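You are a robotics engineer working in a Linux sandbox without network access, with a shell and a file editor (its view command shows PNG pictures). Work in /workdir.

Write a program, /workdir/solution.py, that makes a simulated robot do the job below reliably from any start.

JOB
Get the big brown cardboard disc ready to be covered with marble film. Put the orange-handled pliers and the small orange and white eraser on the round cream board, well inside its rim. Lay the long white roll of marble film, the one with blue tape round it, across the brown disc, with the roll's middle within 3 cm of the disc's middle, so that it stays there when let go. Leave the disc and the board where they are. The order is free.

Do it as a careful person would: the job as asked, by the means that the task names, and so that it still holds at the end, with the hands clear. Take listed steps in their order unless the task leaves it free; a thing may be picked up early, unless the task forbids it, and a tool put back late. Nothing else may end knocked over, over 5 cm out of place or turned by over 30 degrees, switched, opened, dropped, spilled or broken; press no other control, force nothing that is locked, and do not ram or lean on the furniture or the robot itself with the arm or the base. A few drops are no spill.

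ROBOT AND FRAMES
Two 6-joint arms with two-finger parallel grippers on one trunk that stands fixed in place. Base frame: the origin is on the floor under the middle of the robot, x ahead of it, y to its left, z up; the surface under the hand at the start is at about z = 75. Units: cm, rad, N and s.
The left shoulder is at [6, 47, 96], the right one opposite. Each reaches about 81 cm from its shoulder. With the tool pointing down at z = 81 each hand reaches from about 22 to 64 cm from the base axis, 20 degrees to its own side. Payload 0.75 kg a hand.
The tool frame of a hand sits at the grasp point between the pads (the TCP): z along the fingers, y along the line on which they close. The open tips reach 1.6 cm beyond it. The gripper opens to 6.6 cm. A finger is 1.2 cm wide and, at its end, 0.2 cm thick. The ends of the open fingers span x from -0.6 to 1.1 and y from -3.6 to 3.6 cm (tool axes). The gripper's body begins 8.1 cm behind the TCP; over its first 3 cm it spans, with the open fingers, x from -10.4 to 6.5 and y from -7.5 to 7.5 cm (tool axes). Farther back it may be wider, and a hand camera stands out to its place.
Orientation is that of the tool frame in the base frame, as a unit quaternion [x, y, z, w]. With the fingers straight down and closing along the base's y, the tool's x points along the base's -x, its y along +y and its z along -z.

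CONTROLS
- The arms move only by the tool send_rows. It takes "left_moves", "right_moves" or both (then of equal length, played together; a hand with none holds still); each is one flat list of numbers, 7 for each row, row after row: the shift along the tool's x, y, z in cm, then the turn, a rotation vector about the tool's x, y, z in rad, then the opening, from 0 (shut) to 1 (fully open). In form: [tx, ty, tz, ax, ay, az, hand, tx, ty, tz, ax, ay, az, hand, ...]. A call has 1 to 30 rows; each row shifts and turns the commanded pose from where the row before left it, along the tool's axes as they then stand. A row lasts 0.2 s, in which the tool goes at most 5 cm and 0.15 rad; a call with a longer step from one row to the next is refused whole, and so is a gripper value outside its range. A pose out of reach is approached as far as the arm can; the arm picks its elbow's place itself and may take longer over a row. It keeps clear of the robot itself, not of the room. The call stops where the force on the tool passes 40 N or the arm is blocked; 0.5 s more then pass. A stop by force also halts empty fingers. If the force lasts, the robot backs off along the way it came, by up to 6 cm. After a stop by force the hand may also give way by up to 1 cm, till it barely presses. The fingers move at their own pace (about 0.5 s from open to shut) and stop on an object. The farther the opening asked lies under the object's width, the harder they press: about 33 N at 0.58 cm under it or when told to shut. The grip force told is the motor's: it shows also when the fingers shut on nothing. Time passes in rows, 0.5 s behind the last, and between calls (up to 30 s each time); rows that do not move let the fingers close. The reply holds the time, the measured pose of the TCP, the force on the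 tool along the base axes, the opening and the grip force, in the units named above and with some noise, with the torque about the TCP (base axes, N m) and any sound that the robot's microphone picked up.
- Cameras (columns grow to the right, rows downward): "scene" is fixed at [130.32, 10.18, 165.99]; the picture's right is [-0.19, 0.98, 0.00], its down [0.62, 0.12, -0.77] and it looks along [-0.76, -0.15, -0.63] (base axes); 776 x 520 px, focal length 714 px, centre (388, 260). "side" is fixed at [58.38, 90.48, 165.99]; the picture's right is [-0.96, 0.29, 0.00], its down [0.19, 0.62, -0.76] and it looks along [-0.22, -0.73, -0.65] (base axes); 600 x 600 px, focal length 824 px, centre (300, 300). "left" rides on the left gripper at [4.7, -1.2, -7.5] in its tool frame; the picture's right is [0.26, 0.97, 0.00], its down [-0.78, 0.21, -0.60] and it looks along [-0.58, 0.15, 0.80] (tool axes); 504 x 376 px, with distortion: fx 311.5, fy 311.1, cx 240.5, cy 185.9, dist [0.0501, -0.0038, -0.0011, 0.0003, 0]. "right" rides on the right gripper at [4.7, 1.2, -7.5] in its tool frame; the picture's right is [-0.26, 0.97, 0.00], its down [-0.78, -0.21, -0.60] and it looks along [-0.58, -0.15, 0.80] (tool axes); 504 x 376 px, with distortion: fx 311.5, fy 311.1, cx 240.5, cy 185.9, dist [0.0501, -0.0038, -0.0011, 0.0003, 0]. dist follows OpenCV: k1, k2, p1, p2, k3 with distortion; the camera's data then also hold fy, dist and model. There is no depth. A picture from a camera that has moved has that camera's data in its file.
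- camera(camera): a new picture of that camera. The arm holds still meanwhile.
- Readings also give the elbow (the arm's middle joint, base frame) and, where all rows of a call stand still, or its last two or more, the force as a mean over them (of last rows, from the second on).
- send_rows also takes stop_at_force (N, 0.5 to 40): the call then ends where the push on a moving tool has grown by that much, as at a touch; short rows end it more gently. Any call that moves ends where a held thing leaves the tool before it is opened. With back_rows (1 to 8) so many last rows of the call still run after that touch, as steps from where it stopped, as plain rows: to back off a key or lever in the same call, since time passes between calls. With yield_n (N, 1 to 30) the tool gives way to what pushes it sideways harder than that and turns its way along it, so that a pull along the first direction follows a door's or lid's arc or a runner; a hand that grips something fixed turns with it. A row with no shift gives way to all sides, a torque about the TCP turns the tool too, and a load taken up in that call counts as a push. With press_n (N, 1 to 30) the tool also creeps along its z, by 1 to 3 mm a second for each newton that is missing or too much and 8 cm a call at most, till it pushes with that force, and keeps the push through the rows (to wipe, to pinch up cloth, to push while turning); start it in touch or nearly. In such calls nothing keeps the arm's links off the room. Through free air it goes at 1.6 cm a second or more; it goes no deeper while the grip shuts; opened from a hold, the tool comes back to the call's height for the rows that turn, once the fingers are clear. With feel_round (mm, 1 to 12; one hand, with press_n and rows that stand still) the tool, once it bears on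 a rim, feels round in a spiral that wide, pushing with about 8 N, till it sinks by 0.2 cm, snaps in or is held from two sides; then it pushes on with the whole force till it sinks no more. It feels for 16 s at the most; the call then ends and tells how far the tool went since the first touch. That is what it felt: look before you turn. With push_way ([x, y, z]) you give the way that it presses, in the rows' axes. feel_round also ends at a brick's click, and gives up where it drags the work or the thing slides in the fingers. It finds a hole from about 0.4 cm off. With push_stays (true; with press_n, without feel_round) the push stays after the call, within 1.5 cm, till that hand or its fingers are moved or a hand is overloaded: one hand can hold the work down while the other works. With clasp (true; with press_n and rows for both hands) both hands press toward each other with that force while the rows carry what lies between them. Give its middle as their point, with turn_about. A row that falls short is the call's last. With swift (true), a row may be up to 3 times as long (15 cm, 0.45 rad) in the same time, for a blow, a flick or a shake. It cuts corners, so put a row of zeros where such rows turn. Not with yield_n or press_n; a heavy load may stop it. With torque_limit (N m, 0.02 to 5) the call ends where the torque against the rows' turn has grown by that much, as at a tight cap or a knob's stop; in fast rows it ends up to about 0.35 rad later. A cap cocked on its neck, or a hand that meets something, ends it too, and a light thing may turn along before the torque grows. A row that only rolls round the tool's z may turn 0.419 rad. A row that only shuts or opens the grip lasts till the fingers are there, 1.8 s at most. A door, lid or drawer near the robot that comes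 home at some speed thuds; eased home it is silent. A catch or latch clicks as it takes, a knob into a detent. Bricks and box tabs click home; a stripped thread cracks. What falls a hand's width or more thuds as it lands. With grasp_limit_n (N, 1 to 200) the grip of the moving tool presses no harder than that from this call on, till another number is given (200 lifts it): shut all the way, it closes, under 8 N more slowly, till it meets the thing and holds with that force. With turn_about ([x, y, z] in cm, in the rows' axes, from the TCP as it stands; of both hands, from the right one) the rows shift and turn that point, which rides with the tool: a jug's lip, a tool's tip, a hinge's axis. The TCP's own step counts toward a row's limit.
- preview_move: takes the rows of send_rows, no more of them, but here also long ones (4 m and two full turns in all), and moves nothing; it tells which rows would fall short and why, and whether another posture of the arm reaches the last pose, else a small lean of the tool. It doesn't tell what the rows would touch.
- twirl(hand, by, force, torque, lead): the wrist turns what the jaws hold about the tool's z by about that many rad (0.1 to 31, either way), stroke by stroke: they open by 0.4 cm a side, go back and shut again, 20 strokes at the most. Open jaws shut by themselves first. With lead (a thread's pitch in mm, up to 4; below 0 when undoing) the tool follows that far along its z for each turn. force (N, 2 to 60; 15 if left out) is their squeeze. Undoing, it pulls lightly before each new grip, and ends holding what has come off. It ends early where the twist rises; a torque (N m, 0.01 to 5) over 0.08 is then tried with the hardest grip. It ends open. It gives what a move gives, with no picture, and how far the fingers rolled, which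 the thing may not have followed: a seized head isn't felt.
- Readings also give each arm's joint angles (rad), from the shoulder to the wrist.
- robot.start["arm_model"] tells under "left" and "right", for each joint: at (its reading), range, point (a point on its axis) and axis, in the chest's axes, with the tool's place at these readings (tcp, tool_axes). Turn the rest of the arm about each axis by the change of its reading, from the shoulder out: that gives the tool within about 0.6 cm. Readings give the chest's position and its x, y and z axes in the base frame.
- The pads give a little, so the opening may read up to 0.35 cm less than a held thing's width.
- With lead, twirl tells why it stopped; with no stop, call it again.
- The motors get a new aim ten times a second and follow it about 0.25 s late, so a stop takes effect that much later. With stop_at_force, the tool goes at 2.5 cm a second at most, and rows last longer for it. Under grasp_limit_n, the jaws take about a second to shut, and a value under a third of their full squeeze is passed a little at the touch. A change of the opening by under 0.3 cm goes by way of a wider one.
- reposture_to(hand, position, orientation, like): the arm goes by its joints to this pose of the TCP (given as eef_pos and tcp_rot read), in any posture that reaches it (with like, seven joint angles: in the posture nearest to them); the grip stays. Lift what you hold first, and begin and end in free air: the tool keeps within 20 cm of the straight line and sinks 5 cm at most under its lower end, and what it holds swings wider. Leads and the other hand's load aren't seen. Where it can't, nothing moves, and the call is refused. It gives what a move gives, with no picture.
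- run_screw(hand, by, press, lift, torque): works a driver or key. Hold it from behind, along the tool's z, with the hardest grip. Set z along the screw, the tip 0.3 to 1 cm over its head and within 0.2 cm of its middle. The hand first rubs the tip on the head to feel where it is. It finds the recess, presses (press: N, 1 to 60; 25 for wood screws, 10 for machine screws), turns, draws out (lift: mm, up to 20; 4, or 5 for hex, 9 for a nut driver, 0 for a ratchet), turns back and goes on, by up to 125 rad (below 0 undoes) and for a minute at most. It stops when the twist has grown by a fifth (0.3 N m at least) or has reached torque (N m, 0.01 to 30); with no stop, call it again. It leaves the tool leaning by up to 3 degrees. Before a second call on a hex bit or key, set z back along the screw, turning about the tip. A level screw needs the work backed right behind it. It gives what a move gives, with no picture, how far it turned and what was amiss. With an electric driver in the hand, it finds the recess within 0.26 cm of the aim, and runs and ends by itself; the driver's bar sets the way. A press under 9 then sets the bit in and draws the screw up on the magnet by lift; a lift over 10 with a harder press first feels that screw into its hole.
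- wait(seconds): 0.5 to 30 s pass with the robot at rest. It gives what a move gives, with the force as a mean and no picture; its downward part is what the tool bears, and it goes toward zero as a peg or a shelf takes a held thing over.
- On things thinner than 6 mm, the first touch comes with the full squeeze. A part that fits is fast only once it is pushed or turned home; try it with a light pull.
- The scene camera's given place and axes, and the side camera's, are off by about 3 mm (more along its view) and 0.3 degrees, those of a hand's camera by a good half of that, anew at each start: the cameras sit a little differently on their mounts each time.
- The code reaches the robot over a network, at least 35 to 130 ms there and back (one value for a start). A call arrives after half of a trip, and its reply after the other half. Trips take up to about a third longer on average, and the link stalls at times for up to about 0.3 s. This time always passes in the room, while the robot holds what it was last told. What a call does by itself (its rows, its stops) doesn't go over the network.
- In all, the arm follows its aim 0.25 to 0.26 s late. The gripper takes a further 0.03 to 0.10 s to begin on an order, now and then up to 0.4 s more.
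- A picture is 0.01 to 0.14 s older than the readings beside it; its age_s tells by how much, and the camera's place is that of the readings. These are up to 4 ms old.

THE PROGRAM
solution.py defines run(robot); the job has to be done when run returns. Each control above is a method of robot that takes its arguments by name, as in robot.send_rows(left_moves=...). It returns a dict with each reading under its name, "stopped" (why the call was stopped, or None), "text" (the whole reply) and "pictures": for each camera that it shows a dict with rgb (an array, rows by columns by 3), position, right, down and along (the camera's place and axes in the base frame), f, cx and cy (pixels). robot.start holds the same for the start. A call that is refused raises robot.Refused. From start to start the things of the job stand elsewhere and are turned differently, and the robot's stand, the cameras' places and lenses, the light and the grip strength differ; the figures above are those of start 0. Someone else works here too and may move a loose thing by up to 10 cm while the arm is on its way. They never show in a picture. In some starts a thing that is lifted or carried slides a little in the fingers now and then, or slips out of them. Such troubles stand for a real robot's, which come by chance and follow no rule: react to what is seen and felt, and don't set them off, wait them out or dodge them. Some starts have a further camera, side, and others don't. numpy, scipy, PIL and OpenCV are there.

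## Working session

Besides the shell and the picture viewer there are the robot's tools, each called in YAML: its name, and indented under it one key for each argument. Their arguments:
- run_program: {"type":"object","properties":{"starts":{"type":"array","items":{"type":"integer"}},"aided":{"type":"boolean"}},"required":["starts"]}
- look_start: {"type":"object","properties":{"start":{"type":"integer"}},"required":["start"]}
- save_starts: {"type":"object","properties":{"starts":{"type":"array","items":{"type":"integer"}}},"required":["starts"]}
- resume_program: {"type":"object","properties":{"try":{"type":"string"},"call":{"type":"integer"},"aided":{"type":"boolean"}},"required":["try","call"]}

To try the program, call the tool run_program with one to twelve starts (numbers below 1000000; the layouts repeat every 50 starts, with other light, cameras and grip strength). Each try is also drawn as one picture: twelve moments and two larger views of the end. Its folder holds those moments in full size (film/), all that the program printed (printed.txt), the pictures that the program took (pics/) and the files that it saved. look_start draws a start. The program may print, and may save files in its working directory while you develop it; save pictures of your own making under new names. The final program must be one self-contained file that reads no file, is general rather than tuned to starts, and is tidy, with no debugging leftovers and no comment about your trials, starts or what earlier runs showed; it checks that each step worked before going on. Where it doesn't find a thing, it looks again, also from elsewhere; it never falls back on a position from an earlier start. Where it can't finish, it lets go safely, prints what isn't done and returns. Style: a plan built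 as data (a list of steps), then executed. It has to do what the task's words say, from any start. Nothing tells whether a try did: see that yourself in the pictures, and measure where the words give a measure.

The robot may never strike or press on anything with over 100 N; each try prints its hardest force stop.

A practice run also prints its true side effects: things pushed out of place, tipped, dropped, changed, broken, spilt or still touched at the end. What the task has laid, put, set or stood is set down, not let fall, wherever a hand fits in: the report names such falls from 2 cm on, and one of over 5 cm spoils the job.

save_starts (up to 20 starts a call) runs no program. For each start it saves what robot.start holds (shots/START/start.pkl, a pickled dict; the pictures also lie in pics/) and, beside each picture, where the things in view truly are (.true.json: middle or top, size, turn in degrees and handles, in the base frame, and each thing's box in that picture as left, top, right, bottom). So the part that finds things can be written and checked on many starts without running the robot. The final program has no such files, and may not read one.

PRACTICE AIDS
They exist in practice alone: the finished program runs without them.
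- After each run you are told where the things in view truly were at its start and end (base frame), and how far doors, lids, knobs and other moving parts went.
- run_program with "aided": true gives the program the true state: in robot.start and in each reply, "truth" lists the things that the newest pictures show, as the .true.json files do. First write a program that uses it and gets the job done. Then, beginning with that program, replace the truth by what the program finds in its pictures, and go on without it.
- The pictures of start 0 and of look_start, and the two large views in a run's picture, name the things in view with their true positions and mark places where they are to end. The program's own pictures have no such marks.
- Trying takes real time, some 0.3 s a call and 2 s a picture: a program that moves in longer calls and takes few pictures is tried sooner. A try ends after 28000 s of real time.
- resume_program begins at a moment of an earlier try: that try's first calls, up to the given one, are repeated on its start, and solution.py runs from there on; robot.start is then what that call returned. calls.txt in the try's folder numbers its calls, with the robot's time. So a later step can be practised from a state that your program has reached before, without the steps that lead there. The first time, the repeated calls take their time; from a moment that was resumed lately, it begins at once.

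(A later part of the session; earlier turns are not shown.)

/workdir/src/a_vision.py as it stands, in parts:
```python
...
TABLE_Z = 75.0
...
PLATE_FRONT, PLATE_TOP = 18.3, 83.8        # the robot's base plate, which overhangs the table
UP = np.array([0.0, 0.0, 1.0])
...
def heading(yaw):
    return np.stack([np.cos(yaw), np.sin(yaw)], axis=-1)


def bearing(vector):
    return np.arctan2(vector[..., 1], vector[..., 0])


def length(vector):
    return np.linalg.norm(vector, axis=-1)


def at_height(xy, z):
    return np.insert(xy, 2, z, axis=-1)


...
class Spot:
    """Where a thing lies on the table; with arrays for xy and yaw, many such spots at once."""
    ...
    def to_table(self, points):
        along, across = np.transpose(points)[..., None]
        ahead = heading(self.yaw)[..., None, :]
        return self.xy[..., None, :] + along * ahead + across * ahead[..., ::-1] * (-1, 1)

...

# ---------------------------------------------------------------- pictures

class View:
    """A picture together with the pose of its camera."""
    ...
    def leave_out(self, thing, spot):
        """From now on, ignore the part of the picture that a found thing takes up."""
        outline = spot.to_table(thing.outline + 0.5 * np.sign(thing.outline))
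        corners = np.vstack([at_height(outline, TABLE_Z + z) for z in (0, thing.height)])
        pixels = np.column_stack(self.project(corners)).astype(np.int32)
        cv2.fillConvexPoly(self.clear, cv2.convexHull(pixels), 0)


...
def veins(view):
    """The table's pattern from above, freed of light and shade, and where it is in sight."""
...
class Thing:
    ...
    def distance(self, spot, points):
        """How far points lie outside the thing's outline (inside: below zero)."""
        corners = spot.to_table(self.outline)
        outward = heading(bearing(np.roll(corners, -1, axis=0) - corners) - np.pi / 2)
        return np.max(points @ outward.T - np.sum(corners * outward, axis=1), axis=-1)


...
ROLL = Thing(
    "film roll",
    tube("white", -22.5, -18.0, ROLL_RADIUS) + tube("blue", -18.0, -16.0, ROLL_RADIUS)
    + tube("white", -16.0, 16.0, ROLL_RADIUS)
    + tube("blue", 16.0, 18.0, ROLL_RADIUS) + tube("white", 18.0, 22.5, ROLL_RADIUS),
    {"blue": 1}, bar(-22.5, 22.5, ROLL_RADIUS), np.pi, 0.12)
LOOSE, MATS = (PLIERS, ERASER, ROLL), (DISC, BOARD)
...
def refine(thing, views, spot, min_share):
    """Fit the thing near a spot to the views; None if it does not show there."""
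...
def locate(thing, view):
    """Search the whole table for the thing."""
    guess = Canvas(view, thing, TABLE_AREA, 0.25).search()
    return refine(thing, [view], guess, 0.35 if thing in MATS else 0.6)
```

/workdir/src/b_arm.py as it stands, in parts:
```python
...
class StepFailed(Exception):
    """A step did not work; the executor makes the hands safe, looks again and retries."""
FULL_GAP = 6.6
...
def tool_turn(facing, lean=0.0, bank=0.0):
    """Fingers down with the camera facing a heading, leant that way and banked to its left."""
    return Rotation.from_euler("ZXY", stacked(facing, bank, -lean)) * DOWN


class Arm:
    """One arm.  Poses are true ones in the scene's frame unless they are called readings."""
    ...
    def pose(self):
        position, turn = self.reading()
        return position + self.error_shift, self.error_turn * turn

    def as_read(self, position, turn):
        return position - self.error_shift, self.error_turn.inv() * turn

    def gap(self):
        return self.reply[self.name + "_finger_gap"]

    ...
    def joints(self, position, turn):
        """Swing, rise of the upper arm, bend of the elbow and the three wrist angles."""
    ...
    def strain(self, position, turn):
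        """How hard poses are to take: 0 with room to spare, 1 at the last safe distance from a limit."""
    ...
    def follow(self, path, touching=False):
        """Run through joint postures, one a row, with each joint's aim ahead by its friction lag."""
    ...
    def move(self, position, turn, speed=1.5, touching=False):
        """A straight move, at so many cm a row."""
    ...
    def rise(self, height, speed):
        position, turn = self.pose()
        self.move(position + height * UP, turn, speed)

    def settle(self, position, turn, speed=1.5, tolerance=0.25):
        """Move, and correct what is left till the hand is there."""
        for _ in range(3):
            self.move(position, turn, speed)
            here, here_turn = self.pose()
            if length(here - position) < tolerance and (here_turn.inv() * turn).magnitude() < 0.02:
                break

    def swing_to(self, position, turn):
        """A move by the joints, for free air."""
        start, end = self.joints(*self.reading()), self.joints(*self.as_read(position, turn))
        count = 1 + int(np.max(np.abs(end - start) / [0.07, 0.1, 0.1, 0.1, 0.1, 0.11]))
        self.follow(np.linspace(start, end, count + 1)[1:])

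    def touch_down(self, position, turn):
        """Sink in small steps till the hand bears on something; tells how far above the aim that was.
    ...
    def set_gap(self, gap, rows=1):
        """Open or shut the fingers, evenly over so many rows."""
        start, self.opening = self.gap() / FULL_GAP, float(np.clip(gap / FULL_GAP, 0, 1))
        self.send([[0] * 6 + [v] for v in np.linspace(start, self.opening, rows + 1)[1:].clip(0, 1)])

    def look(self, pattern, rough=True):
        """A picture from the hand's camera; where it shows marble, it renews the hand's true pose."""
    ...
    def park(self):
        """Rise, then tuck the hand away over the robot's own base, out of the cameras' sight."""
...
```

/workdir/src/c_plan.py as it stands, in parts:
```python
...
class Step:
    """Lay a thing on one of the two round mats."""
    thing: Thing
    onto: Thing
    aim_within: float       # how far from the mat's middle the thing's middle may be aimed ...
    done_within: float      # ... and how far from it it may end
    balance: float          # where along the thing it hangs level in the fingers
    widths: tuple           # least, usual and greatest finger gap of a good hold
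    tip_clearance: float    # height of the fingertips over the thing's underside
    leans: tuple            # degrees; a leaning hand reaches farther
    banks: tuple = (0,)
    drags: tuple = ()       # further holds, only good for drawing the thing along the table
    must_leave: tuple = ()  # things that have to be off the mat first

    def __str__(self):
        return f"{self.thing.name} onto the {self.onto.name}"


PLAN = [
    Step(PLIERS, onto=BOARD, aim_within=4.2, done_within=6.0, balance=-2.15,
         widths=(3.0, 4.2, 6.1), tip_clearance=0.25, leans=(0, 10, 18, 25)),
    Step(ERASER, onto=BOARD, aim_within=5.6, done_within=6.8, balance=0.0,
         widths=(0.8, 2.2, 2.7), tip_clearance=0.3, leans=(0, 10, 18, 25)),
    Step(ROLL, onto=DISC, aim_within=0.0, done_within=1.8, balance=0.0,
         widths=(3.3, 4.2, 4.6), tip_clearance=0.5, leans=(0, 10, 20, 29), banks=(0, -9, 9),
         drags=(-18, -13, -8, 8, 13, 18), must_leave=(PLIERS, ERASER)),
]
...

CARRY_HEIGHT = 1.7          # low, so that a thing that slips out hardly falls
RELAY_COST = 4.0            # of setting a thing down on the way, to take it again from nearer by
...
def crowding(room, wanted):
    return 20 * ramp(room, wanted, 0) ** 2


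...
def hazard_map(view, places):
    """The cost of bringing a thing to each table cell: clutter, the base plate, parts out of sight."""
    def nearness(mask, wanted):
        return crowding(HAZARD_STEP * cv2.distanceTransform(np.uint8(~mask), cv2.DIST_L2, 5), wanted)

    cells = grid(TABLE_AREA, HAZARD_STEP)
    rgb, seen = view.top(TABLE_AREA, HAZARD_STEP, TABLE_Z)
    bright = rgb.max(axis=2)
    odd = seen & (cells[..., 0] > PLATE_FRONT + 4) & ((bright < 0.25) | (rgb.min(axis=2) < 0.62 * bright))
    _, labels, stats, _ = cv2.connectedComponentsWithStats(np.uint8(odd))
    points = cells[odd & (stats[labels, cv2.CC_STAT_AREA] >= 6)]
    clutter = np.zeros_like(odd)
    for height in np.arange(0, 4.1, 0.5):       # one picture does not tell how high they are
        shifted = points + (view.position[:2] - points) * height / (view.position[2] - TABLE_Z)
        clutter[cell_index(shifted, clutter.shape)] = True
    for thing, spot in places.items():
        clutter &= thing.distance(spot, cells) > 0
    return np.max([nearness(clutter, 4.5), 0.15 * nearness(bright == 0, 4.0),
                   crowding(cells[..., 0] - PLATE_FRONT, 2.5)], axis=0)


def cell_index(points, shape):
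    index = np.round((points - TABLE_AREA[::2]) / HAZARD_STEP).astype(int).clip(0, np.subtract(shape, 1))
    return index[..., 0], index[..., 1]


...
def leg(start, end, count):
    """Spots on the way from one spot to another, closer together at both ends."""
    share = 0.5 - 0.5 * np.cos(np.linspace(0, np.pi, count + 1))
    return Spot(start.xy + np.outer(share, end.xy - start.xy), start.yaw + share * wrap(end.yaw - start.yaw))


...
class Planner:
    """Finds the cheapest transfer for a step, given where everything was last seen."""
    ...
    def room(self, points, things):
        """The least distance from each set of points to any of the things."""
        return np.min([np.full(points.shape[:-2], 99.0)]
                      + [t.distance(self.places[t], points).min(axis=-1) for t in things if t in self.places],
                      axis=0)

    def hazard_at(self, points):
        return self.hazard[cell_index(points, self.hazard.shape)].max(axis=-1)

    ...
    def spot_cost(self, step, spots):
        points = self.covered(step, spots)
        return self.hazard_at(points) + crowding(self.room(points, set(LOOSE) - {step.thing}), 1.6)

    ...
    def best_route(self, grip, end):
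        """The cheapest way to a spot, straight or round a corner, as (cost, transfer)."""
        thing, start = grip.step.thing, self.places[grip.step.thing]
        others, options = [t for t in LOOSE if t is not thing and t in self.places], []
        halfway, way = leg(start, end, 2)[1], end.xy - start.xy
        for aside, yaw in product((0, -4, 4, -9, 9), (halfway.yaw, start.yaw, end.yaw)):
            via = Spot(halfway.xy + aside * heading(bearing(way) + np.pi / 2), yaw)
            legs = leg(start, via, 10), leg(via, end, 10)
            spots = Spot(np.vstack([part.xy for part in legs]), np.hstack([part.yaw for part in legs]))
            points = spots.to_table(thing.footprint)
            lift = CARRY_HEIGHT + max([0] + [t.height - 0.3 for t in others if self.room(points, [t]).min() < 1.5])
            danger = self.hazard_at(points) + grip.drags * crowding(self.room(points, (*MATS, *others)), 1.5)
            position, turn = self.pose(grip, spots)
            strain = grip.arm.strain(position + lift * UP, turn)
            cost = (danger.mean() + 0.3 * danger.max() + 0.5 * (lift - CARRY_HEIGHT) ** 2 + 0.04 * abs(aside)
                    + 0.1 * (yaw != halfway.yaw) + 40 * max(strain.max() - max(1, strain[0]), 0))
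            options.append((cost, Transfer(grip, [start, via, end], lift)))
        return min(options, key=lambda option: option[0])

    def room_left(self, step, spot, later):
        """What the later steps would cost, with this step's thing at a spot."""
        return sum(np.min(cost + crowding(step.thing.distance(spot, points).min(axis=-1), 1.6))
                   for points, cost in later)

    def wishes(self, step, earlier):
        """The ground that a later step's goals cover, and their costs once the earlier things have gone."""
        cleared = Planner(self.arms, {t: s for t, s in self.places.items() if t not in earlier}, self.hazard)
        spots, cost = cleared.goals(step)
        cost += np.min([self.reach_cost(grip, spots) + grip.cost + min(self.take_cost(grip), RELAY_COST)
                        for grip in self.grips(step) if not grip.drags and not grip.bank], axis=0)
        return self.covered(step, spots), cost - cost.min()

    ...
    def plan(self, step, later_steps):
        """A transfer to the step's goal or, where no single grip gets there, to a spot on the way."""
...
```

View /workdir/pics/plan0.png

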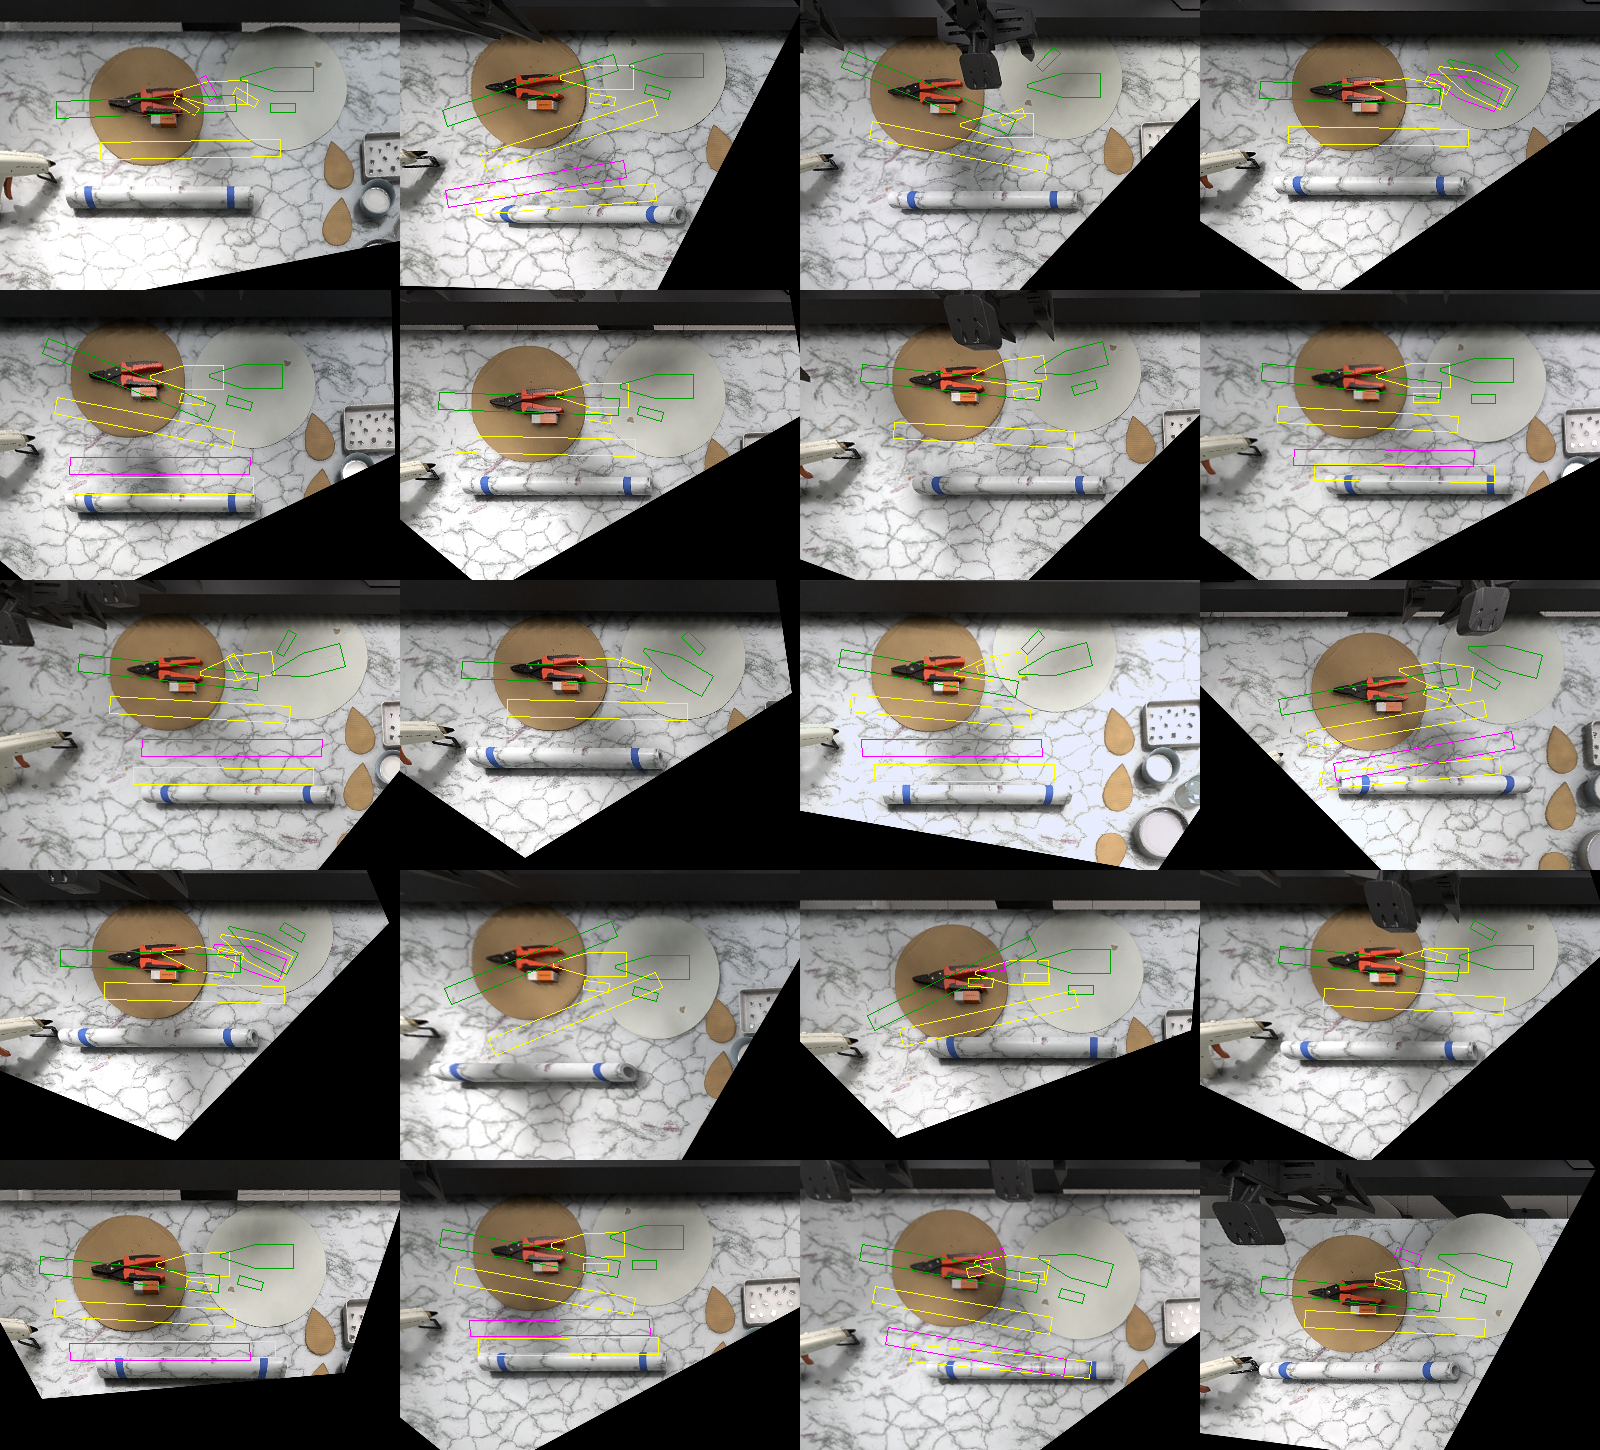

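```bash
cd /workdir && python3 - <<'E'
p='src/c_plan.py'; s=open(p).read()
def rep(a,b):
    global s
    assert s.count(a)==1,(s.count(a),a)
    s=s.replace(a,b)
rep('''    leans: tuple            # degrees''','''    margin: float           # room wanted round it
    leans: tuple            # degrees''')
rep('tip_clearance=0.25, leans','tip_clearance=0.25, margin=1.8, leans')
rep('tip_clearance=0.3, leans','tip_clearance=0.3, margin=1.6, leans')
rep('''tip_clearance=0.5, leans=(0, 10, 20, 29), banks=(0, -9, 9),
         drags=''','''tip_clearance=0.5, margin=3.2, leans=(0, 10, 20, 29),
         banks=(0, -9, 9), drags=''')
rep('''CARRY_HEIGHT = 1.7          # low''','''CARRY_HEIGHT = 1.9          # low''')
rep('''clutter, the base plate, parts out of sight."""''','''near clutter, or out of sight."""''')
rep('''    return np.max([nearness(clutter, 4.5), 0.15 * nearness(bright == 0, 4.0),
                   crowding(cells[..., 0] - PLATE_FRONT, 2.5)], axis=0)''','''    return np.maximum(nearness(clutter, 4.5), 0.15 * nearness(bright == 0, 4.0))''')
rep('''    def hazard_at(self, points):
        return self.hazard[cell_index(points, self.hazard.shape)].max(axis=-1)''','''    def hazard_at(self, step, points):
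        return (self.hazard[cell_index(points, self.hazard.shape)].max(axis=-1)
                + crowding(points[..., 0].min(axis=-1) - PLATE_FRONT, step.margin + 0.8))''')
rep('''self.hazard_at(points) + crowding(self.room(points, set(LOOSE) - {step.thing}), 1.6)''','''self.hazard_at(step, points) + crowding(self.room(points, set(LOOSE) - {step.thing}), step.margin)''')
rep('''[t.height - 0.3 for t in others if self.room(points, [t]).min() < 1.5])''','''[t.height - 0.2 for t in others
                                             if self.room(points, [t]).min() < 0.7 * grip.step.margin])''')
rep('danger = self.hazard_at(points)','danger = self.hazard_at(grip.step, points)')
rep('0.5 * (lift - CARRY_HEIGHT) ** 2','0.3 * grip.step.margin * (lift - CARRY_HEIGHT) ** 2')
rep('''.min(axis=-1), 1.6))
                   for points, cost in later)''','''.min(axis=-1), margin))
                   for points, cost, margin in later)''')
rep('cost - cost.min()','cost - cost.min(), step.margin')
open(p,'w').write(s)
E
cat > src/d_job.py <<'E'


# ---------------------------------------------------------------- doing it

HOVER = 10.0
MAX_ROUNDS = 24
SEARCH_REACH = 38.0
SEARCH_HEADINGS = (55, 20, 80)      # degrees from straight ahead toward the robot's middle


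class Job:
    def __init__(self, robot):
        self.robot = robot
        self.arms = [Arm(robot, "left"), Arm(robot, "right")]
        self.places, self.pattern, self.hazard = {}, None, None

    # ------------------------------------------------------------ looking

    def picture(self, camera):
        return View(self.robot.camera(camera=camera)["pictures"][camera])

    def further_views(self):
        """Views from elsewhere, for a thing that the scene camera does not show."""
        if "side" in self.robot.start["pictures"]:
            view = self.picture("side")
            register(view, self.pattern, view.position, 0.02, 1.0)
            yield view
        for angle, arm in product(SEARCH_HEADINGS, self.arms):
            facing = -np.sign(arm.shoulder[1]) * np.radians(angle)
            arm.swing_to(at_height(arm.shoulder[:2] + SEARCH_REACH * heading(facing), TABLE_Z + 27),
                         tool_turn(facing))
            view = arm.look(self.pattern)
            arm.park()
            yield view

    def find_things(self, view):
        for group in (LOOSE, MATS):
            found = {thing: locate(thing, view) for thing in group if thing not in self.places}
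            self.places.update({thing: spot for thing, spot in found.items() if spot})
            for thing in set(group) & set(self.places):
                view.leave_out(thing, self.places[thing])
        return len(self.places) == len(LOOSE + MATS)

    def survey(self):
        """With the hands out of the way, find everything anew."""
        for arm in self.arms:
            arm.park()
        scene, self.places = self.picture("scene"), {}
        complete = self.find_things(scene)
        self.pattern = veins(scene)[0]
        if not complete:
            any(self.find_things(view) for view in self.further_views())
        self.hazard = hazard_map(scene, self.places)

    def lies_on(self, thing, mat):
        return mat.distance(self.places[mat], self.places[thing].to_table(thing.footprint)).min() < 0

    def is_done(self, step):
        if not {step.thing, step.onto} <= set(self.places):
            return False
        spot, middle = self.places[step.thing], self.places[step.onto].xy
        inside = not step.aim_within or length(spot.to_table(step.thing.outline) - middle).max() < step.onto.radius - 1.8
        free = all(other.distance(self.places[other], spot.to_table(step.thing.footprint)).min() > -0.8
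                   for other in set(LOOSE) & set(self.places) - {step.thing})
        return length(spot.xy - middle) <= step.done_within and inside and free

    def can_begin(self, step):
        return ({step.thing, step.onto} <= set(self.places)
                and not any(self.lies_on(thing, step.onto) for thing in step.must_leave if thing in self.places))

    def recheck(self, thing, spot, view):
        """The thing's spot as the hand's camera sees it from near by."""
        views = [view, self.picture("scene")] if thing is ROLL else [view]
        found = refine(thing, views, spot, 0.25)
        if not found or length(found.to_table(thing.outline) - spot.to_table(thing.outline)).max() > 2.5:
            raise StepFailed(f"the {thing.name} is no longer where it was seen")
        return found

    # ------------------------------------------------------------ handling

    def approach(self, planner, transfer):
        """Bring the open hand just over the thing, looking as it goes."""
        grip, thing = transfer.grip, transfer.grip.step.thing
        arm, spot = grip.arm, transfer.route[0]
        position, turn = planner.pose(grip, spot, banked=True)
        hover = position - HOVER * turn.apply(UP)
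        arm.set_gap(FULL_GAP)
        arm.swing_to(hover - 5.0 * turn.apply(UP), turn)
        arm.move(hover, turn)
        arm.look(self.pattern)
        arm.settle(hover, turn)
        spot = self.recheck(thing, spot, arm.look(self.pattern))
        position, turn = planner.pose(grip, spot, banked=True)
        if max(arm.strain(position, turn), arm.strain(*planner.pose(grip, transfer.route[-1]))) > 1.25:
            raise StepFailed(f"the {arm.name} arm does not reach as far as was planned")
        arm.move(position + 4.5 * UP, turn, 1.0)
        transfer.route[0] = self.recheck(thing, spot, arm.look(self.pattern, rough=False))

    def take(self, planner, transfer):
        """Feel for the surface, shut the fingers just over it and lift."""
        grip, step, arm = transfer.grip, transfer.grip.step, transfer.grip.arm
        position, turn = planner.pose(grip, transfer.route[0], banked=True)
        arm.set_gap(step.widths[1] + 2.4)
        arm.move(position + 2.4 * UP, turn, 0.7)
        surface = arm.touch_down(position, turn)
        if surface > 0.65:
            raise StepFailed(f"a finger met something beside the {step.thing.name}")
        arm.rise(step.tip_clearance, 1.0)
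        arm.set_gap(0, rows=6)
        arm.set_gap(0)
        if not self.holds(grip):
            arm.set_gap(step.widths[1] + 2.4, rows=4)
            raise StepFailed(f"the fingers missed the {step.thing.name}")
        arm.error_shift = arm.error_shift - surface * UP

    @staticmethod
    def holds(grip):
        return grip.arm.opening == 0 and grip.step.widths[0] <= grip.arm.gap() <= grip.step.widths[2]

    def carry(self, grip, route, lift):
        """Lift the thing and carry it level through the spots of a route."""
        arm, step = grip.arm, grip.step
        level = TABLE_Z + lift + step.tip_clearance
        arm.rise(max(grip.pose(route[0], level, banked=True)[0][2] - arm.pose()[0][2], 0), 0.4)
        arm.move(*grip.pose(route[0], level), 0.8)
        for start, end in zip(route, route[1:]):
            sweep = length(end.to_table(step.thing.outline) - start.to_table(step.thing.outline)).max()
            arm.follow(arm.joints(*arm.as_read(*grip.pose(leg(start, end, 2 + int(sweep))[1:], level))))
            if not self.holds(grip):
                raise StepFailed(f"the {step.thing.name} slipped")

    def set_down(self, planner, grip, spot):
        """Lower the thing till it bears, then open the fingers slowly and only a little."""
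        arm, step = grip.arm, grip.step
        position, turn = planner.pose(grip, spot)
        position = position + step.tip_clearance * UP
        arm.settle(position + 1.8 * UP, turn, 0.6, tolerance=0.4)
        arm.touch_down(position, turn)
        arm.rise(0.12, 1.0)
        arm.set_gap(arm.gap() + 1.4, rows=10)

    def perform(self, planner, transfer):
        grip = transfer.grip
        try:
            self.approach(planner, transfer)
            self.take(planner, transfer)
            self.carry(grip, transfer.route, transfer.lift)
            self.set_down(planner, grip, transfer.route[-1])
        except StepFailed:
            self.let_go(planner, transfer)
            raise

    def let_go(self, planner, transfer):
        """After a mishap, put whatever is still between the fingers back where it was taken from."""
        grip, arm = transfer.grip, transfer.grip.arm
        if arm.opening > 0 or arm.gap() < 0.5:
            return
        position, turn = arm.pose()
        yaw = bearing(turn.apply([0, 1, 0])) - np.pi / 2 - grip.flip
        here = Spot(position[:2] - grip.along * heading(yaw), yaw)
        try:
            self.carry(grip, [here, transfer.route[0]], transfer.lift)
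            self.set_down(planner, grip, transfer.route[0])
        except StepFailed:
            arm.set_gap(arm.gap() + 1.4, rows=10)

    # ------------------------------------------------------------ the executor

    def execute(self, plan):
        """Work till a fresh look shows every step done; returns the steps that are not."""
        failures, open_steps = Counter(), plan
        for rounds_left in range(MAX_ROUNDS, -1, -1):
            step = None
            try:
                self.survey()
                open_steps = [step for step in plan if not self.is_done(step)]
                if not open_steps or not rounds_left:
                    break
                step = min(filter(self.can_begin, open_steps), key=lambda s: failures[s] // 2, default=None)
                if step is None:
                    raise StepFailed("not everything was found")
                planner = Planner(self.arms, self.places, self.hazard)
                transfer = planner.plan(step, open_steps[open_steps.index(step) + 1:])
                print(f"{step}: {transfer.grip.arm.name} hand, from {transfer.route[0]} to {transfer.route[-1]}")
                self.perform(planner, transfer)
            except StepFailed as failure:
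                failures[step] += 1
                print(f"Looking again, because {failure}.")
        return open_steps


def run(robot):
    left_over = Job(robot).execute(PLAN)
    for step in left_over:
        print(f"Not done: {step}.")
    if not left_over:
        print("All steps are done.")
E
cat > src/z_dev.py <<'E'


np.set_printoptions(suppress=True,precision=2,linewidth=220)
_LOG=open('log.txt','w')
def _log(*a): print(*a,file=_LOG); _LOG.flush()
import builtins
def print(*a,**k):
    builtins.print(*a,**k)
    if not k: builtins.print('##',*a,file=_LOG)
def _wrap(cls,name,after):
    f=getattr(cls,name)
    def g(self,*a,**k):
        r=f(self,*a,**k); after(self,r,*a,**k); return r
    setattr(cls,name,g)
def _F(a): return np.array(a.reply[a.name+'_ft_force'])
def _mv(a,r,p,R,speed=1.5,touching=False):
    q,Q=a.pose(); _log('   ','T' if touching else 'm',a.name[0],'t%.1f'%a.reply['time'],p,'err',q-p,np.degrees((Q*R.inv()).as_rotvec()).round(1),'F',_F(a),'gap',a.gap())
_wrap(Arm,'move',_mv)
_wrap(Arm,'touch_down',lambda a,r,*x:_log('  touch',round(r,2)))
_wrap(Arm,'set_gap',lambda a,r,g,**k:_log('  gap',round(g,2),'->',a.gap(),a.reply[a.name+'_grasp_force'],'F',_F(a)))
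_wrap(Arm,'look',lambda a,r,*x,**k:_log('  look',np.degrees(a.error_turn.as_rotvec()),a.error_shift))
_wrap(Job,'recheck',lambda j,r,t,s,v:_log('  recheck',t.name,r,r.xy-s.xy,'%.1f'%np.degrees(r.yaw-s.yaw),'m%.2f'%r.match))
_wrap(Job,'survey',lambda j,r:_log('survey',' | '.join('%s %s m%.2f'%(t.name[:7],s,s.match) for t,s in j.places.items())))
_wrap(Job,'carry',lambda j,r,g,route,l:_log('  carried err',g.arm.pose()[0]-g.pose(route[-1],TABLE_Z+l+g.step.tip_clearance)[0],_F(g.arm),g.arm.gap()))
_wrap(Planner,'plan',lambda p,r,*x:_log('plan',r.grip.arm.name,'along',r.grip.along,'flip %.0f lean %.0f bank %.0f'%tuple(np.degrees([r.grip.flip,r.grip.lean,r.grip.bank])),'lift',r.lift,'cost %.1f'%p.last_cost,*r.route))
_reg=register
def register(*a):
    r=_reg(*a)
    if r is None: _log('  NO FIX')
    return r
E
cat > build.sh <<'E'
#!/bin/bash
cd /workdir; cat src/a_vision.py src/b_arm.py src/c_plan.py src/d_job.py > solution.py
[ "$1" = dev ] && cat src/z_dev.py >> solution.py
python3 -c "import ast;ast.parse(open('solution.py').read())" && wc -l solution.py
E
chmod +x build.sh; ./build.sh dev
```

```text
1096 solution.py
```

run_program:
  starts: [0]

```text
start 0: the program ran to its end; ended at 594 s after 440 calls; force stops 7, the hardest at 40 N; side effects: cream disc was pushed out of place; picture: runs/007_start0/film.png
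truly, at the start (base frame, cm): eraser middle [40.3, -10.5, 75.9], turned -90.0 degrees; cream board top [31.3, 17.2, 75.2], turned 89.0 degrees; pliers middle [35.1, -15.0, 76.0], turned -90.0 degrees; taped marble film roll middle [60.0, -10.9, 77.1], turned -90.0 degrees; brown cardboard disc top [36.0, -15.0, 75.3], turned -90.0 degrees; pliers handle middle [37.5, -12.9, 76.0], turned to -0.0 degrees (shut 0.0, open 22.0); cardboard disc middle [36.0, -15.0, 75.2], turned -90.0 degrees; cream board disc middle [31.4, 19.3, 75.1], turned 89.0 degrees; glue gun stand middle [54.3, -39.3, 76.6], turned to -0.0 degrees (shut 0.0, open 135.0)
truly, at the end (base frame, cm): eraser middle [21.1, 6.0, 75.6], turned -91.0 degrees; cream board top [28.6, 40.5, 75.2], turned 81.0 degrees; pliers middle [29.8, 41.9, 75.9], turned -89.0 degrees; taped marble film roll middle [35.5, -13.8, 77.4], turned -91.0 degrees; brown cardboard disc top [35.6, -14.9, 75.3], turned -90.0 degrees; cardboard disc middle [35.6, -14.9, 75.2], turned -90.0 degrees; cream board disc middle [29.0, 42.5, 75.1], turned 81.0 degrees; pliers handle middle [32.2, 44.0, 75.8], turned to -0.0 degrees (shut 0.0, open 22.0)
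truly, parts that move: pliers handle turns from 0 (shut) to 22 (open) degrees: -0 at the start, -0 to -0 on the way, -0 at the end; glue gun stand turns from 0 (shut) to 135 (open) degrees: -0 at the start, -0 to -0 on the way, -0 at the end; glue gun trigger turns from 0 (shut) to 16 (open) degrees: -0 at the start, -0 to -0 on the way, -0 at the end
deg
pliers onto the cream board: left hand, from (28.6, 17.4) at 91 deg to (29.9, 42.2) at 90 deg
eraser onto the cream board: right hand, from (39.3, -10.7) at 89 deg to (28.0, 2.0) at 89 deg
film roll onto the brown disc: right hand, from (59.1, -11.2) at 90 deg to (34.2, -15.3) at 88 deg
Looking again, because the right arm was stopped: stopped in row 6 (right hand): the force on the tool passed its limit at 40 N (the readings are from after the stop); the commanded pose is now the measured one.
film roll onto the brown disc: right hand, from (58.3, -11.4) at 89 deg to (34.2, -15.4) at 88 deg
Looking again, because the right arm was stopped: stopped in row 5 (right hand): the held thing left the tool; the commanded pose is now the measured one.
eraser onto the cream board: left hand, from (28.3, 3.8) at 269 deg to (23.3, 38.9) at 300 deg
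Looking again, because the eraser is no longer where it was seen.
Looking again, because no hand reaches the eraser.
film roll onto the brown disc: right hand, from (59.5, -11.2) at 90 deg to (34.2, -15.4) at 88 deg
Looking again, because the right arm was stopped: stopped in row 4 (right hand): the force on the tool passed its limit at 40 N (the readings are from after the stop); the commanded pose is now the measured one.
film roll onto the brown disc: right hand, from (57.7, -10.9) at 90 deg to (34.2, -15.4) at 88 deg
Looking again, because the right arm was stopped: stopped in row 3 (right hand): the force on the tool passed its limit at 40 N (the readings are from after the stop); the commanded pose is now the measured one.
Looking again, because no hand reaches the eraser.
Looking again, because no hand reaches the eraser.
film roll onto the brown disc: right hand, from (58.1, -10.8) at 90 deg to (34.2, -15.4) at 88 deg
Looking again, because the right arm was stopped: stopped in row 4 (right hand): the force on the tool passed its limit at 40 N (the readings are from after the stop); the commanded pose is now the measured one.
film roll onto the brown disc: right hand, from (57.3, -10.6) at 89 deg to (34.2, -15.3) at 88 deg
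Looking again, because no hand reaches the eraser.
Looking again, because no hand reaches the eraser.
Looking again, because no hand reaches the eraser.
Looking again, because no hand reaches the eraser.
Looking again, because no hand reaches the eraser.
Looking again, because no hand reaches the eraser.
Looking again, because no hand reaches the eraser.
Not done: eraser onto the cream board.
```

View /workdir/runs/007_start0/film.png

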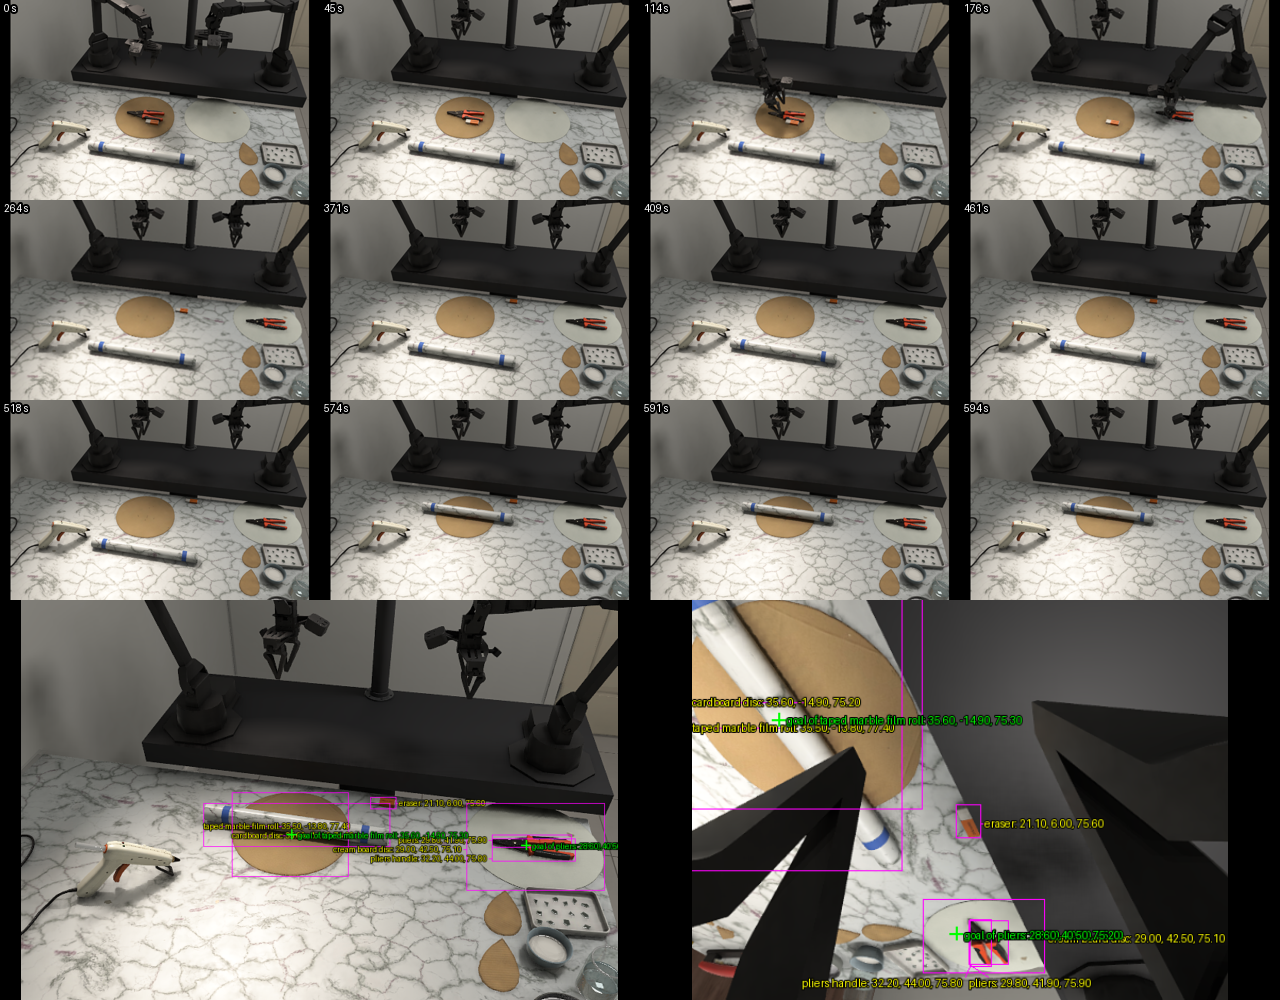

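```bash
cd /workdir && ls runs/007_start0; wc -l runs/007_start0/log.txt; head -90 runs/007_start0/log.txt | cut -c1-200
```

```text
calls.txt
film
film.png
log.txt
pics
printed.txt
solution.py
479 runs/007_start0/log.txt
survey pliers (34.7, -15.7) at 91 deg m0.95 | eraser (38.9, -10.9) at 90 deg m0.86 | film ro (59.0, -11.2) at 90 deg m0.85 | brown d (34.7, -15.3) at -0 deg m0.86 | cream b (30.1, 18.8) at -0 deg m0.8
plan right along -2.15 flip 0 lean 25 bank 0 lift 3.2 cost 3.7 (34.7, -15.7) at 91 deg (31.3, 0.7) at 91 deg (27.8, 17.2) at 90 deg
## pliers onto the cream board: right hand, from (34.7, -15.7) at 91 deg to (27.8, 17.2) at 90 deg
  gap 6.6 -> 6.61 0.1 F [2.3 9.9 4.3]
    m r t18.2 [ 34.89 -22.27  86.07] err [ 0.03  0.02 -0.09] [ 0.   0.4 -0.2] F [ 1.8 -0.7  5.9] gap 6.61
  NO FIX
  look [0. 0. 0.] [0. 0. 0.]
    m r t19.2 [ 34.89 -22.27  86.07] err [-0.02 -0.08 -0.2 ] [-0.1 -0.1 -0. ] F [11.   4.8 -7.1] gap 6.61
  NO FIX
  look [0. 0. 0.] [0. 0. 0.]
## Looking again, because the pliers is no longer where it was seen.
    m r t21.3 [ 34.87 -22.35  88.87] err [0.22 0.06 0.21] [ 0.1 -0.1  0.1] F [  0.7  -0.2 -10.4] gap 6.61
    m r t23.1 [ 34.94 -25.3   97.22] err [-0.04  0.02 -0.01] [ 0.3  0.1 -0.1] F [ 0.2  1.5 -9.4] gap 6.61
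survey pliers (34.7, -15.7) at 91 deg m0.95 | eraser (38.9, -10.9) at 90 deg m0.86 | film ro (59.1, -11.2) at 90 deg m0.85 | brown d (34.7, -15.3) at -0 deg m0.86 | cream b (30.1, 18.8) at 1 deg m0.88
plan right along -2.15 flip 0 lean 25 bank 0 lift 3.2 cost 3.7 (34.7, -15.7) at 91 deg (31.2, 0.7) at 91 deg (27.8, 17.1) at 90 deg
## pliers onto the cream board: right hand, from (34.7, -15.7) at 91 deg to (27.8, 17.1) at 90 deg
  gap 6.6 -> 6.61 0.0 F [ 1.1  6.6 -1.1]
    m r t36.2 [ 34.82 -22.27  86.07] err [ 0.1  -0.14  0.05] [ 0.2 -0.   0. ] F [2.  0.  7.2] gap 6.61
  NO FIX
  look [0. 0. 0.] [0. 0. 0.]
    m r t37.2 [ 34.82 -22.27  86.07] err [-0.06 -0.   -0.13] [-0.3  0.2 -0.4] F [-0.3 -2.7  6.1] gap 6.61
  NO FIX
  look [0. 0. 0.] [0. 0. 0.]
## Looking again, because the pliers is no longer where it was seen.
    m r t39.3 [ 34.76 -22.27  88.94] err [-0.22 -0.04 -0.27] [-0.1  0.3  0.6] F [-0.9  2.4 -9.6] gap 6.61
    m r t41.2 [ 34.82 -25.19  97.3 ] err [ 0.   -0.06 -0.01] [-0.1 -0.2 -0.4] F [  0.1   1.6 -11.6] gap 6.61
survey pliers (34.7, -15.7) at 91 deg m0.95 | eraser (39.0, -10.9) at 89 deg m0.85 | film ro (59.1, -11.2) at 90 deg m0.85 | brown d (34.7, -15.3) at -0 deg m0.86 | cream b (30.1, 18.7) at 1 deg m0.89
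plan right along 0.0 flip 0 lean 25 bank 0 lift 3.25 cost 22.8 (39.0, -10.9) at 89 deg (33.8, 1.6) at 82 deg (28.5, 14.1) at 75 deg
## eraser onto the cream board: right hand, from (39.0, -10.9) at 89 deg to (28.5, 14.1) at 75 deg
  gap 6.6 -> 6.61 0.0 F [ 1.2  5.5 -4.3]
    m r t54.0 [ 38.92 -15.3   86.07] err [-0.04 -0.38 -0.07] [ 0.2  0.5 -0.4] F [-4.7 -4.2  5.1] gap 6.61
  look [-2.    1.9  -3.63] [-1.44 -0.8  -0.26]
    m r t55.5 [ 38.92 -15.3   86.07] err [-0.09  0.07  0.  ] [-0.  -0.2  0.3] F [-12.9  -7.1   2.5] gap 6.61
  look [-2.04  2.17 -3.59] [-1.47 -0.79 -0.23]
  recheck eraser (39.1, -11.0) at 89 deg [ 0.15 -0.07] -0.3 m0.92
    m r t58.0 [ 39.1  -11.15  81.5 ] err [ 0.21  0.15 -0.08] [ 0.  -0.  -0.2] F [-10.6  -9.2   5.1] gap 6.61
  look [-1.91  2.18 -3.42] [-1.49 -0.81 -0.24]
  recheck eraser (39.1, -11.0) at 91 deg [0.02 0.  ] 2.0 m0.87
  gap 4.6 -> 4.6 0.1 F [-7.9 -8.3  4.6]
    m r t60.6 [ 39.13 -11.14  79.4 ] err [0.08 0.09 0.13] [ 0.  -0.3 -0.3] F [0.3 1.4 5.3] gap 4.6
    m r t61.8 [ 39.13 -11.14  78.3 ] err [ 0.   -0.05  0.37] [ 0.1 -0.1  0.1] F [-6.9 -6.  12.2] gap 4.63
    T r t62.6 [ 39.13 -11.14  78.1 ] err [0.08 0.   0.55] [ 0.3 -0.1 -0.1] F [ -9.8 -10.1  17.9] gap 4.65
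    T r t63.3 [ 39.13 -11.14  77.9 ] err [0.1  0.09 0.74] [ 0.5 -0.2 -0.2] F [ -8.7 -10.7  20.5] gap 4.69
    T r t64.1 [ 39.13 -11.14  77.7 ] err [0.19 0.14 0.95] [ 0.7 -0.3 -0.4] F [-7.1 -9.6 22.6] gap 4.66
    T r t64.9 [ 39.13 -11.14  77.5 ] err [0.22 0.17 1.15] [ 0.9 -0.3 -0.4] F [-11.6 -12.3  24.3] gap 4.66
    T r t65.6 [ 39.13 -11.14  77.3 ] err [0.28 0.25 1.33] [ 1.  -0.5 -0.5] F [-11.6 -12.9  25.5] gap 4.67
  touch 1.63
## Looking again, because a finger met something beside the eraser.
    m r t67.4 [ 39.41 -10.89  81.64] err [-0.15 -0.19 -1.15] [-0.7  1.2 -0.3] F [-1.4 -1.6 -9.6] gap 4.61
    m r t69.3 [ 39.39 -13.96  89.93] err [-0.11  0.1   0.06] [ 0.2 -0.3  0.3] F [ 0.2  0.3 -9.1] gap 4.61
survey pliers (34.9, -15.3) at 91 deg m0.95 | eraser (38.8, -10.9) at 90 deg m0.84 | film ro (59.1, -11.2) at 90 deg m0.85 | brown d (34.7, -15.3) at -0 deg m0.86 | cream b (30.1, 18.8) at -0 deg m0.8
plan right along 0.0 flip 0 lean 25 bank 0 lift 3.25 cost 23.0 (38.8, -10.9) at 90 deg (33.6, 1.3) at 82 deg (28.4, 13.4) at 75 deg
## eraser onto the cream board: right hand, from (38.8, -10.9) at 90 deg to (28.4, 13.4) at 75 deg
  gap 6.6 -> 6.6 0.1 F [ 3.1 10.6  1. ]
    m r t81.6 [ 38.73 -15.3   86.07] err [ 0.09 -0.01 -0.02] [ 0.1 -0.2  0.1] F [-0.3 -1.   5.8] gap 6.6
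  look [-1.95  2.17 -3.51] [-1.45 -0.73 -0.28]
    m r t83.0 [ 38.73 -15.3   86.07] err [-0.04  0.07 -0.09] [-0.   0.4 -0.1] F [ 9.5  6.5 -6.2] gap 6.6
  look [-2.07  2.18 -3.57] [-1.47 -0.84 -0.2 ]
  recheck eraser (39.1, -11.0) at 89 deg [ 0.38 -0.05] -0.4 m0.93
    m r t85.5 [ 39.14 -11.13  81.5 ] err [-0.07 -0.08 -0.14] [-0.3 -0.1 -0.2] F [-9.  -9.4  4.7] gap 6.6
  look [-1.95  2.12 -3.48] [-1.52 -0.86 -0.2 ]
  recheck eraser (39.2, -10.9) at 90 deg [0.04 0.02] 1.0 m0.95
  gap 4.6 -> 4.6 0.0 F [-11.1  -9.2   3.8]
    m r t88.2 [ 39.17 -11.11  79.4 ] err [-0.04  0.07  0.  ] [ 0.2 -0.1  0.2] F [-11.2  -8.5   5.4] gap 4.6
    m r t89.4 [ 39.17 -11.11  78.3 ] err [0.11 0.12 0.41] [ 0.6 -0.2 -0. ] F [-11.8  -9.5  12. ] gap 4.63
    T r t90.1 [ 39.17 -11.11  78.1 ] err [0.19 0.2  0.62] [ 0.5 -0.3 -0.3] F [-12.8 -12.1  15. ] gap 4.66
    T r t90.9 [ 39.17 -11.11  77.9 ] err [0.21 0.21 0.82] [ 0.5 -0.3 -0.3] F [-11.3 -11.1  18.9] gap 4.66
    T r t91.7 [ 39.17 -11.11  77.7 ] err [0.28 0.25 1.  ] [ 0.6 -0.4 -0.3] F [-13.2 -12.7  20. ] gap 4.66
    T r t92.4 [ 39.17 -11.11  77.5 ] err [0.35 0.33 1.19] [ 0.8 -0.6 -0.4] F [-14.3 -13.8  22.2] gap 4.67
  touch 1.69
## Looking again, because a finger met something beside the eraser.
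    m r t94.2 [ 39.52 -10.78  81.69] err [ 0.01 -0.18 -0.76] [-0.8  0.7 -0.1] F [-0.6 -0.4 -9.9] gap 4.61
    m r t96.2 [ 39.45 -13.82  90.  ] err [0.04 0.13 0.22] [ 0.3 -0.6  0. ] F [ 3.2  3.8 -6.9] gap 4.61
survey pliers (35.2, -15.0) at 91 deg m0.96 | eraser (38.9, -10.8) at 85 deg m0.85 | film ro (59.1, -11.2) at 90 deg m0.85 | brown d (34.7, -15.3) at -0 deg m0.86 | cream b (30.1, 18.8) at 1 deg m0.90
plan right along -2.15 flip 0 lean 25 bank 0 lift 3.2 cost 4.1 (35.2, -15.0) at 91 deg (31.5, 1.1) at 90 deg (27.8, 17.2) at 90 deg
## pliers onto the cream board: right hand, from (35.2, -15.0) at 91 deg to (27.8, 17.2) at 90 deg
  gap 6.6 -> 6.58 0.2 F [ 2.7 11.1  1.8]
    m r t109.1 [ 35.26 -21.53  86.07] err [ 0.14 -0.04  0.07] [ 0.1 -0.4 -0.2] F [2.4 0.2 6.5] gap 6.58
  look [-1.94  2.4  -3.44] [-1.61 -0.92 -0.05]
    m r t110.4 [ 35.26 -21.53  86.07] err [-0.03  0.   -0.2 ] [0.2 0.2 0.2] F [-9.8 -6.8  2.3] gap 6.58
  look [-1.83  2.32 -3.3 ] [-1.5  -0.77 -0.28]
  recheck pliers (35.3, -14.9) at 89 deg [0.1  0.11] -1.4 m0.97
    m r t112.8 [ 35.24 -17.19  81.5 ] err [-0.11 -0.01  0.09] [-0.2 -0.1  0.1] F [-8.9 -8.   5.1] gap 6.58
  look [-1.73  2.34 -3.32] [-1.63 -0.87 -0.11]
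  recheck pliers (35.3, -14.8) at 90 deg [-0.01  0.11] 0.6 m0.95
  gap 6.6 -> 6.58 0.1 F [-9.  -7.4  4. ]
    m r t115.6 [ 35.25 -17.08  79.4 ] err [0.   0.16 0.  ] [ 0.   0.2 -0.1] F [-9.6 -5.9  6. ] gap 6.58
    m r t116.8 [ 35.25 -17.08  78.3 ] err [0.13 0.03 0.1 ] [0.1 0.  0.3] F [2.2 1.7 5.8] gap 6.58
    T r t117.6 [ 35.25 -17.08  78.1 ] err [0.07 0.01 0.03] [ 0.  0. -0.] F [3.2 2.9 6.2] gap 6.58
    T r t118.3 [ 35.25 -17.08  77.9 ] err [ 0.1  -0.1   0.05] [ 0.1 -0.3 -0.4] F [4.2 0.8 6.1] gap 6.58
```

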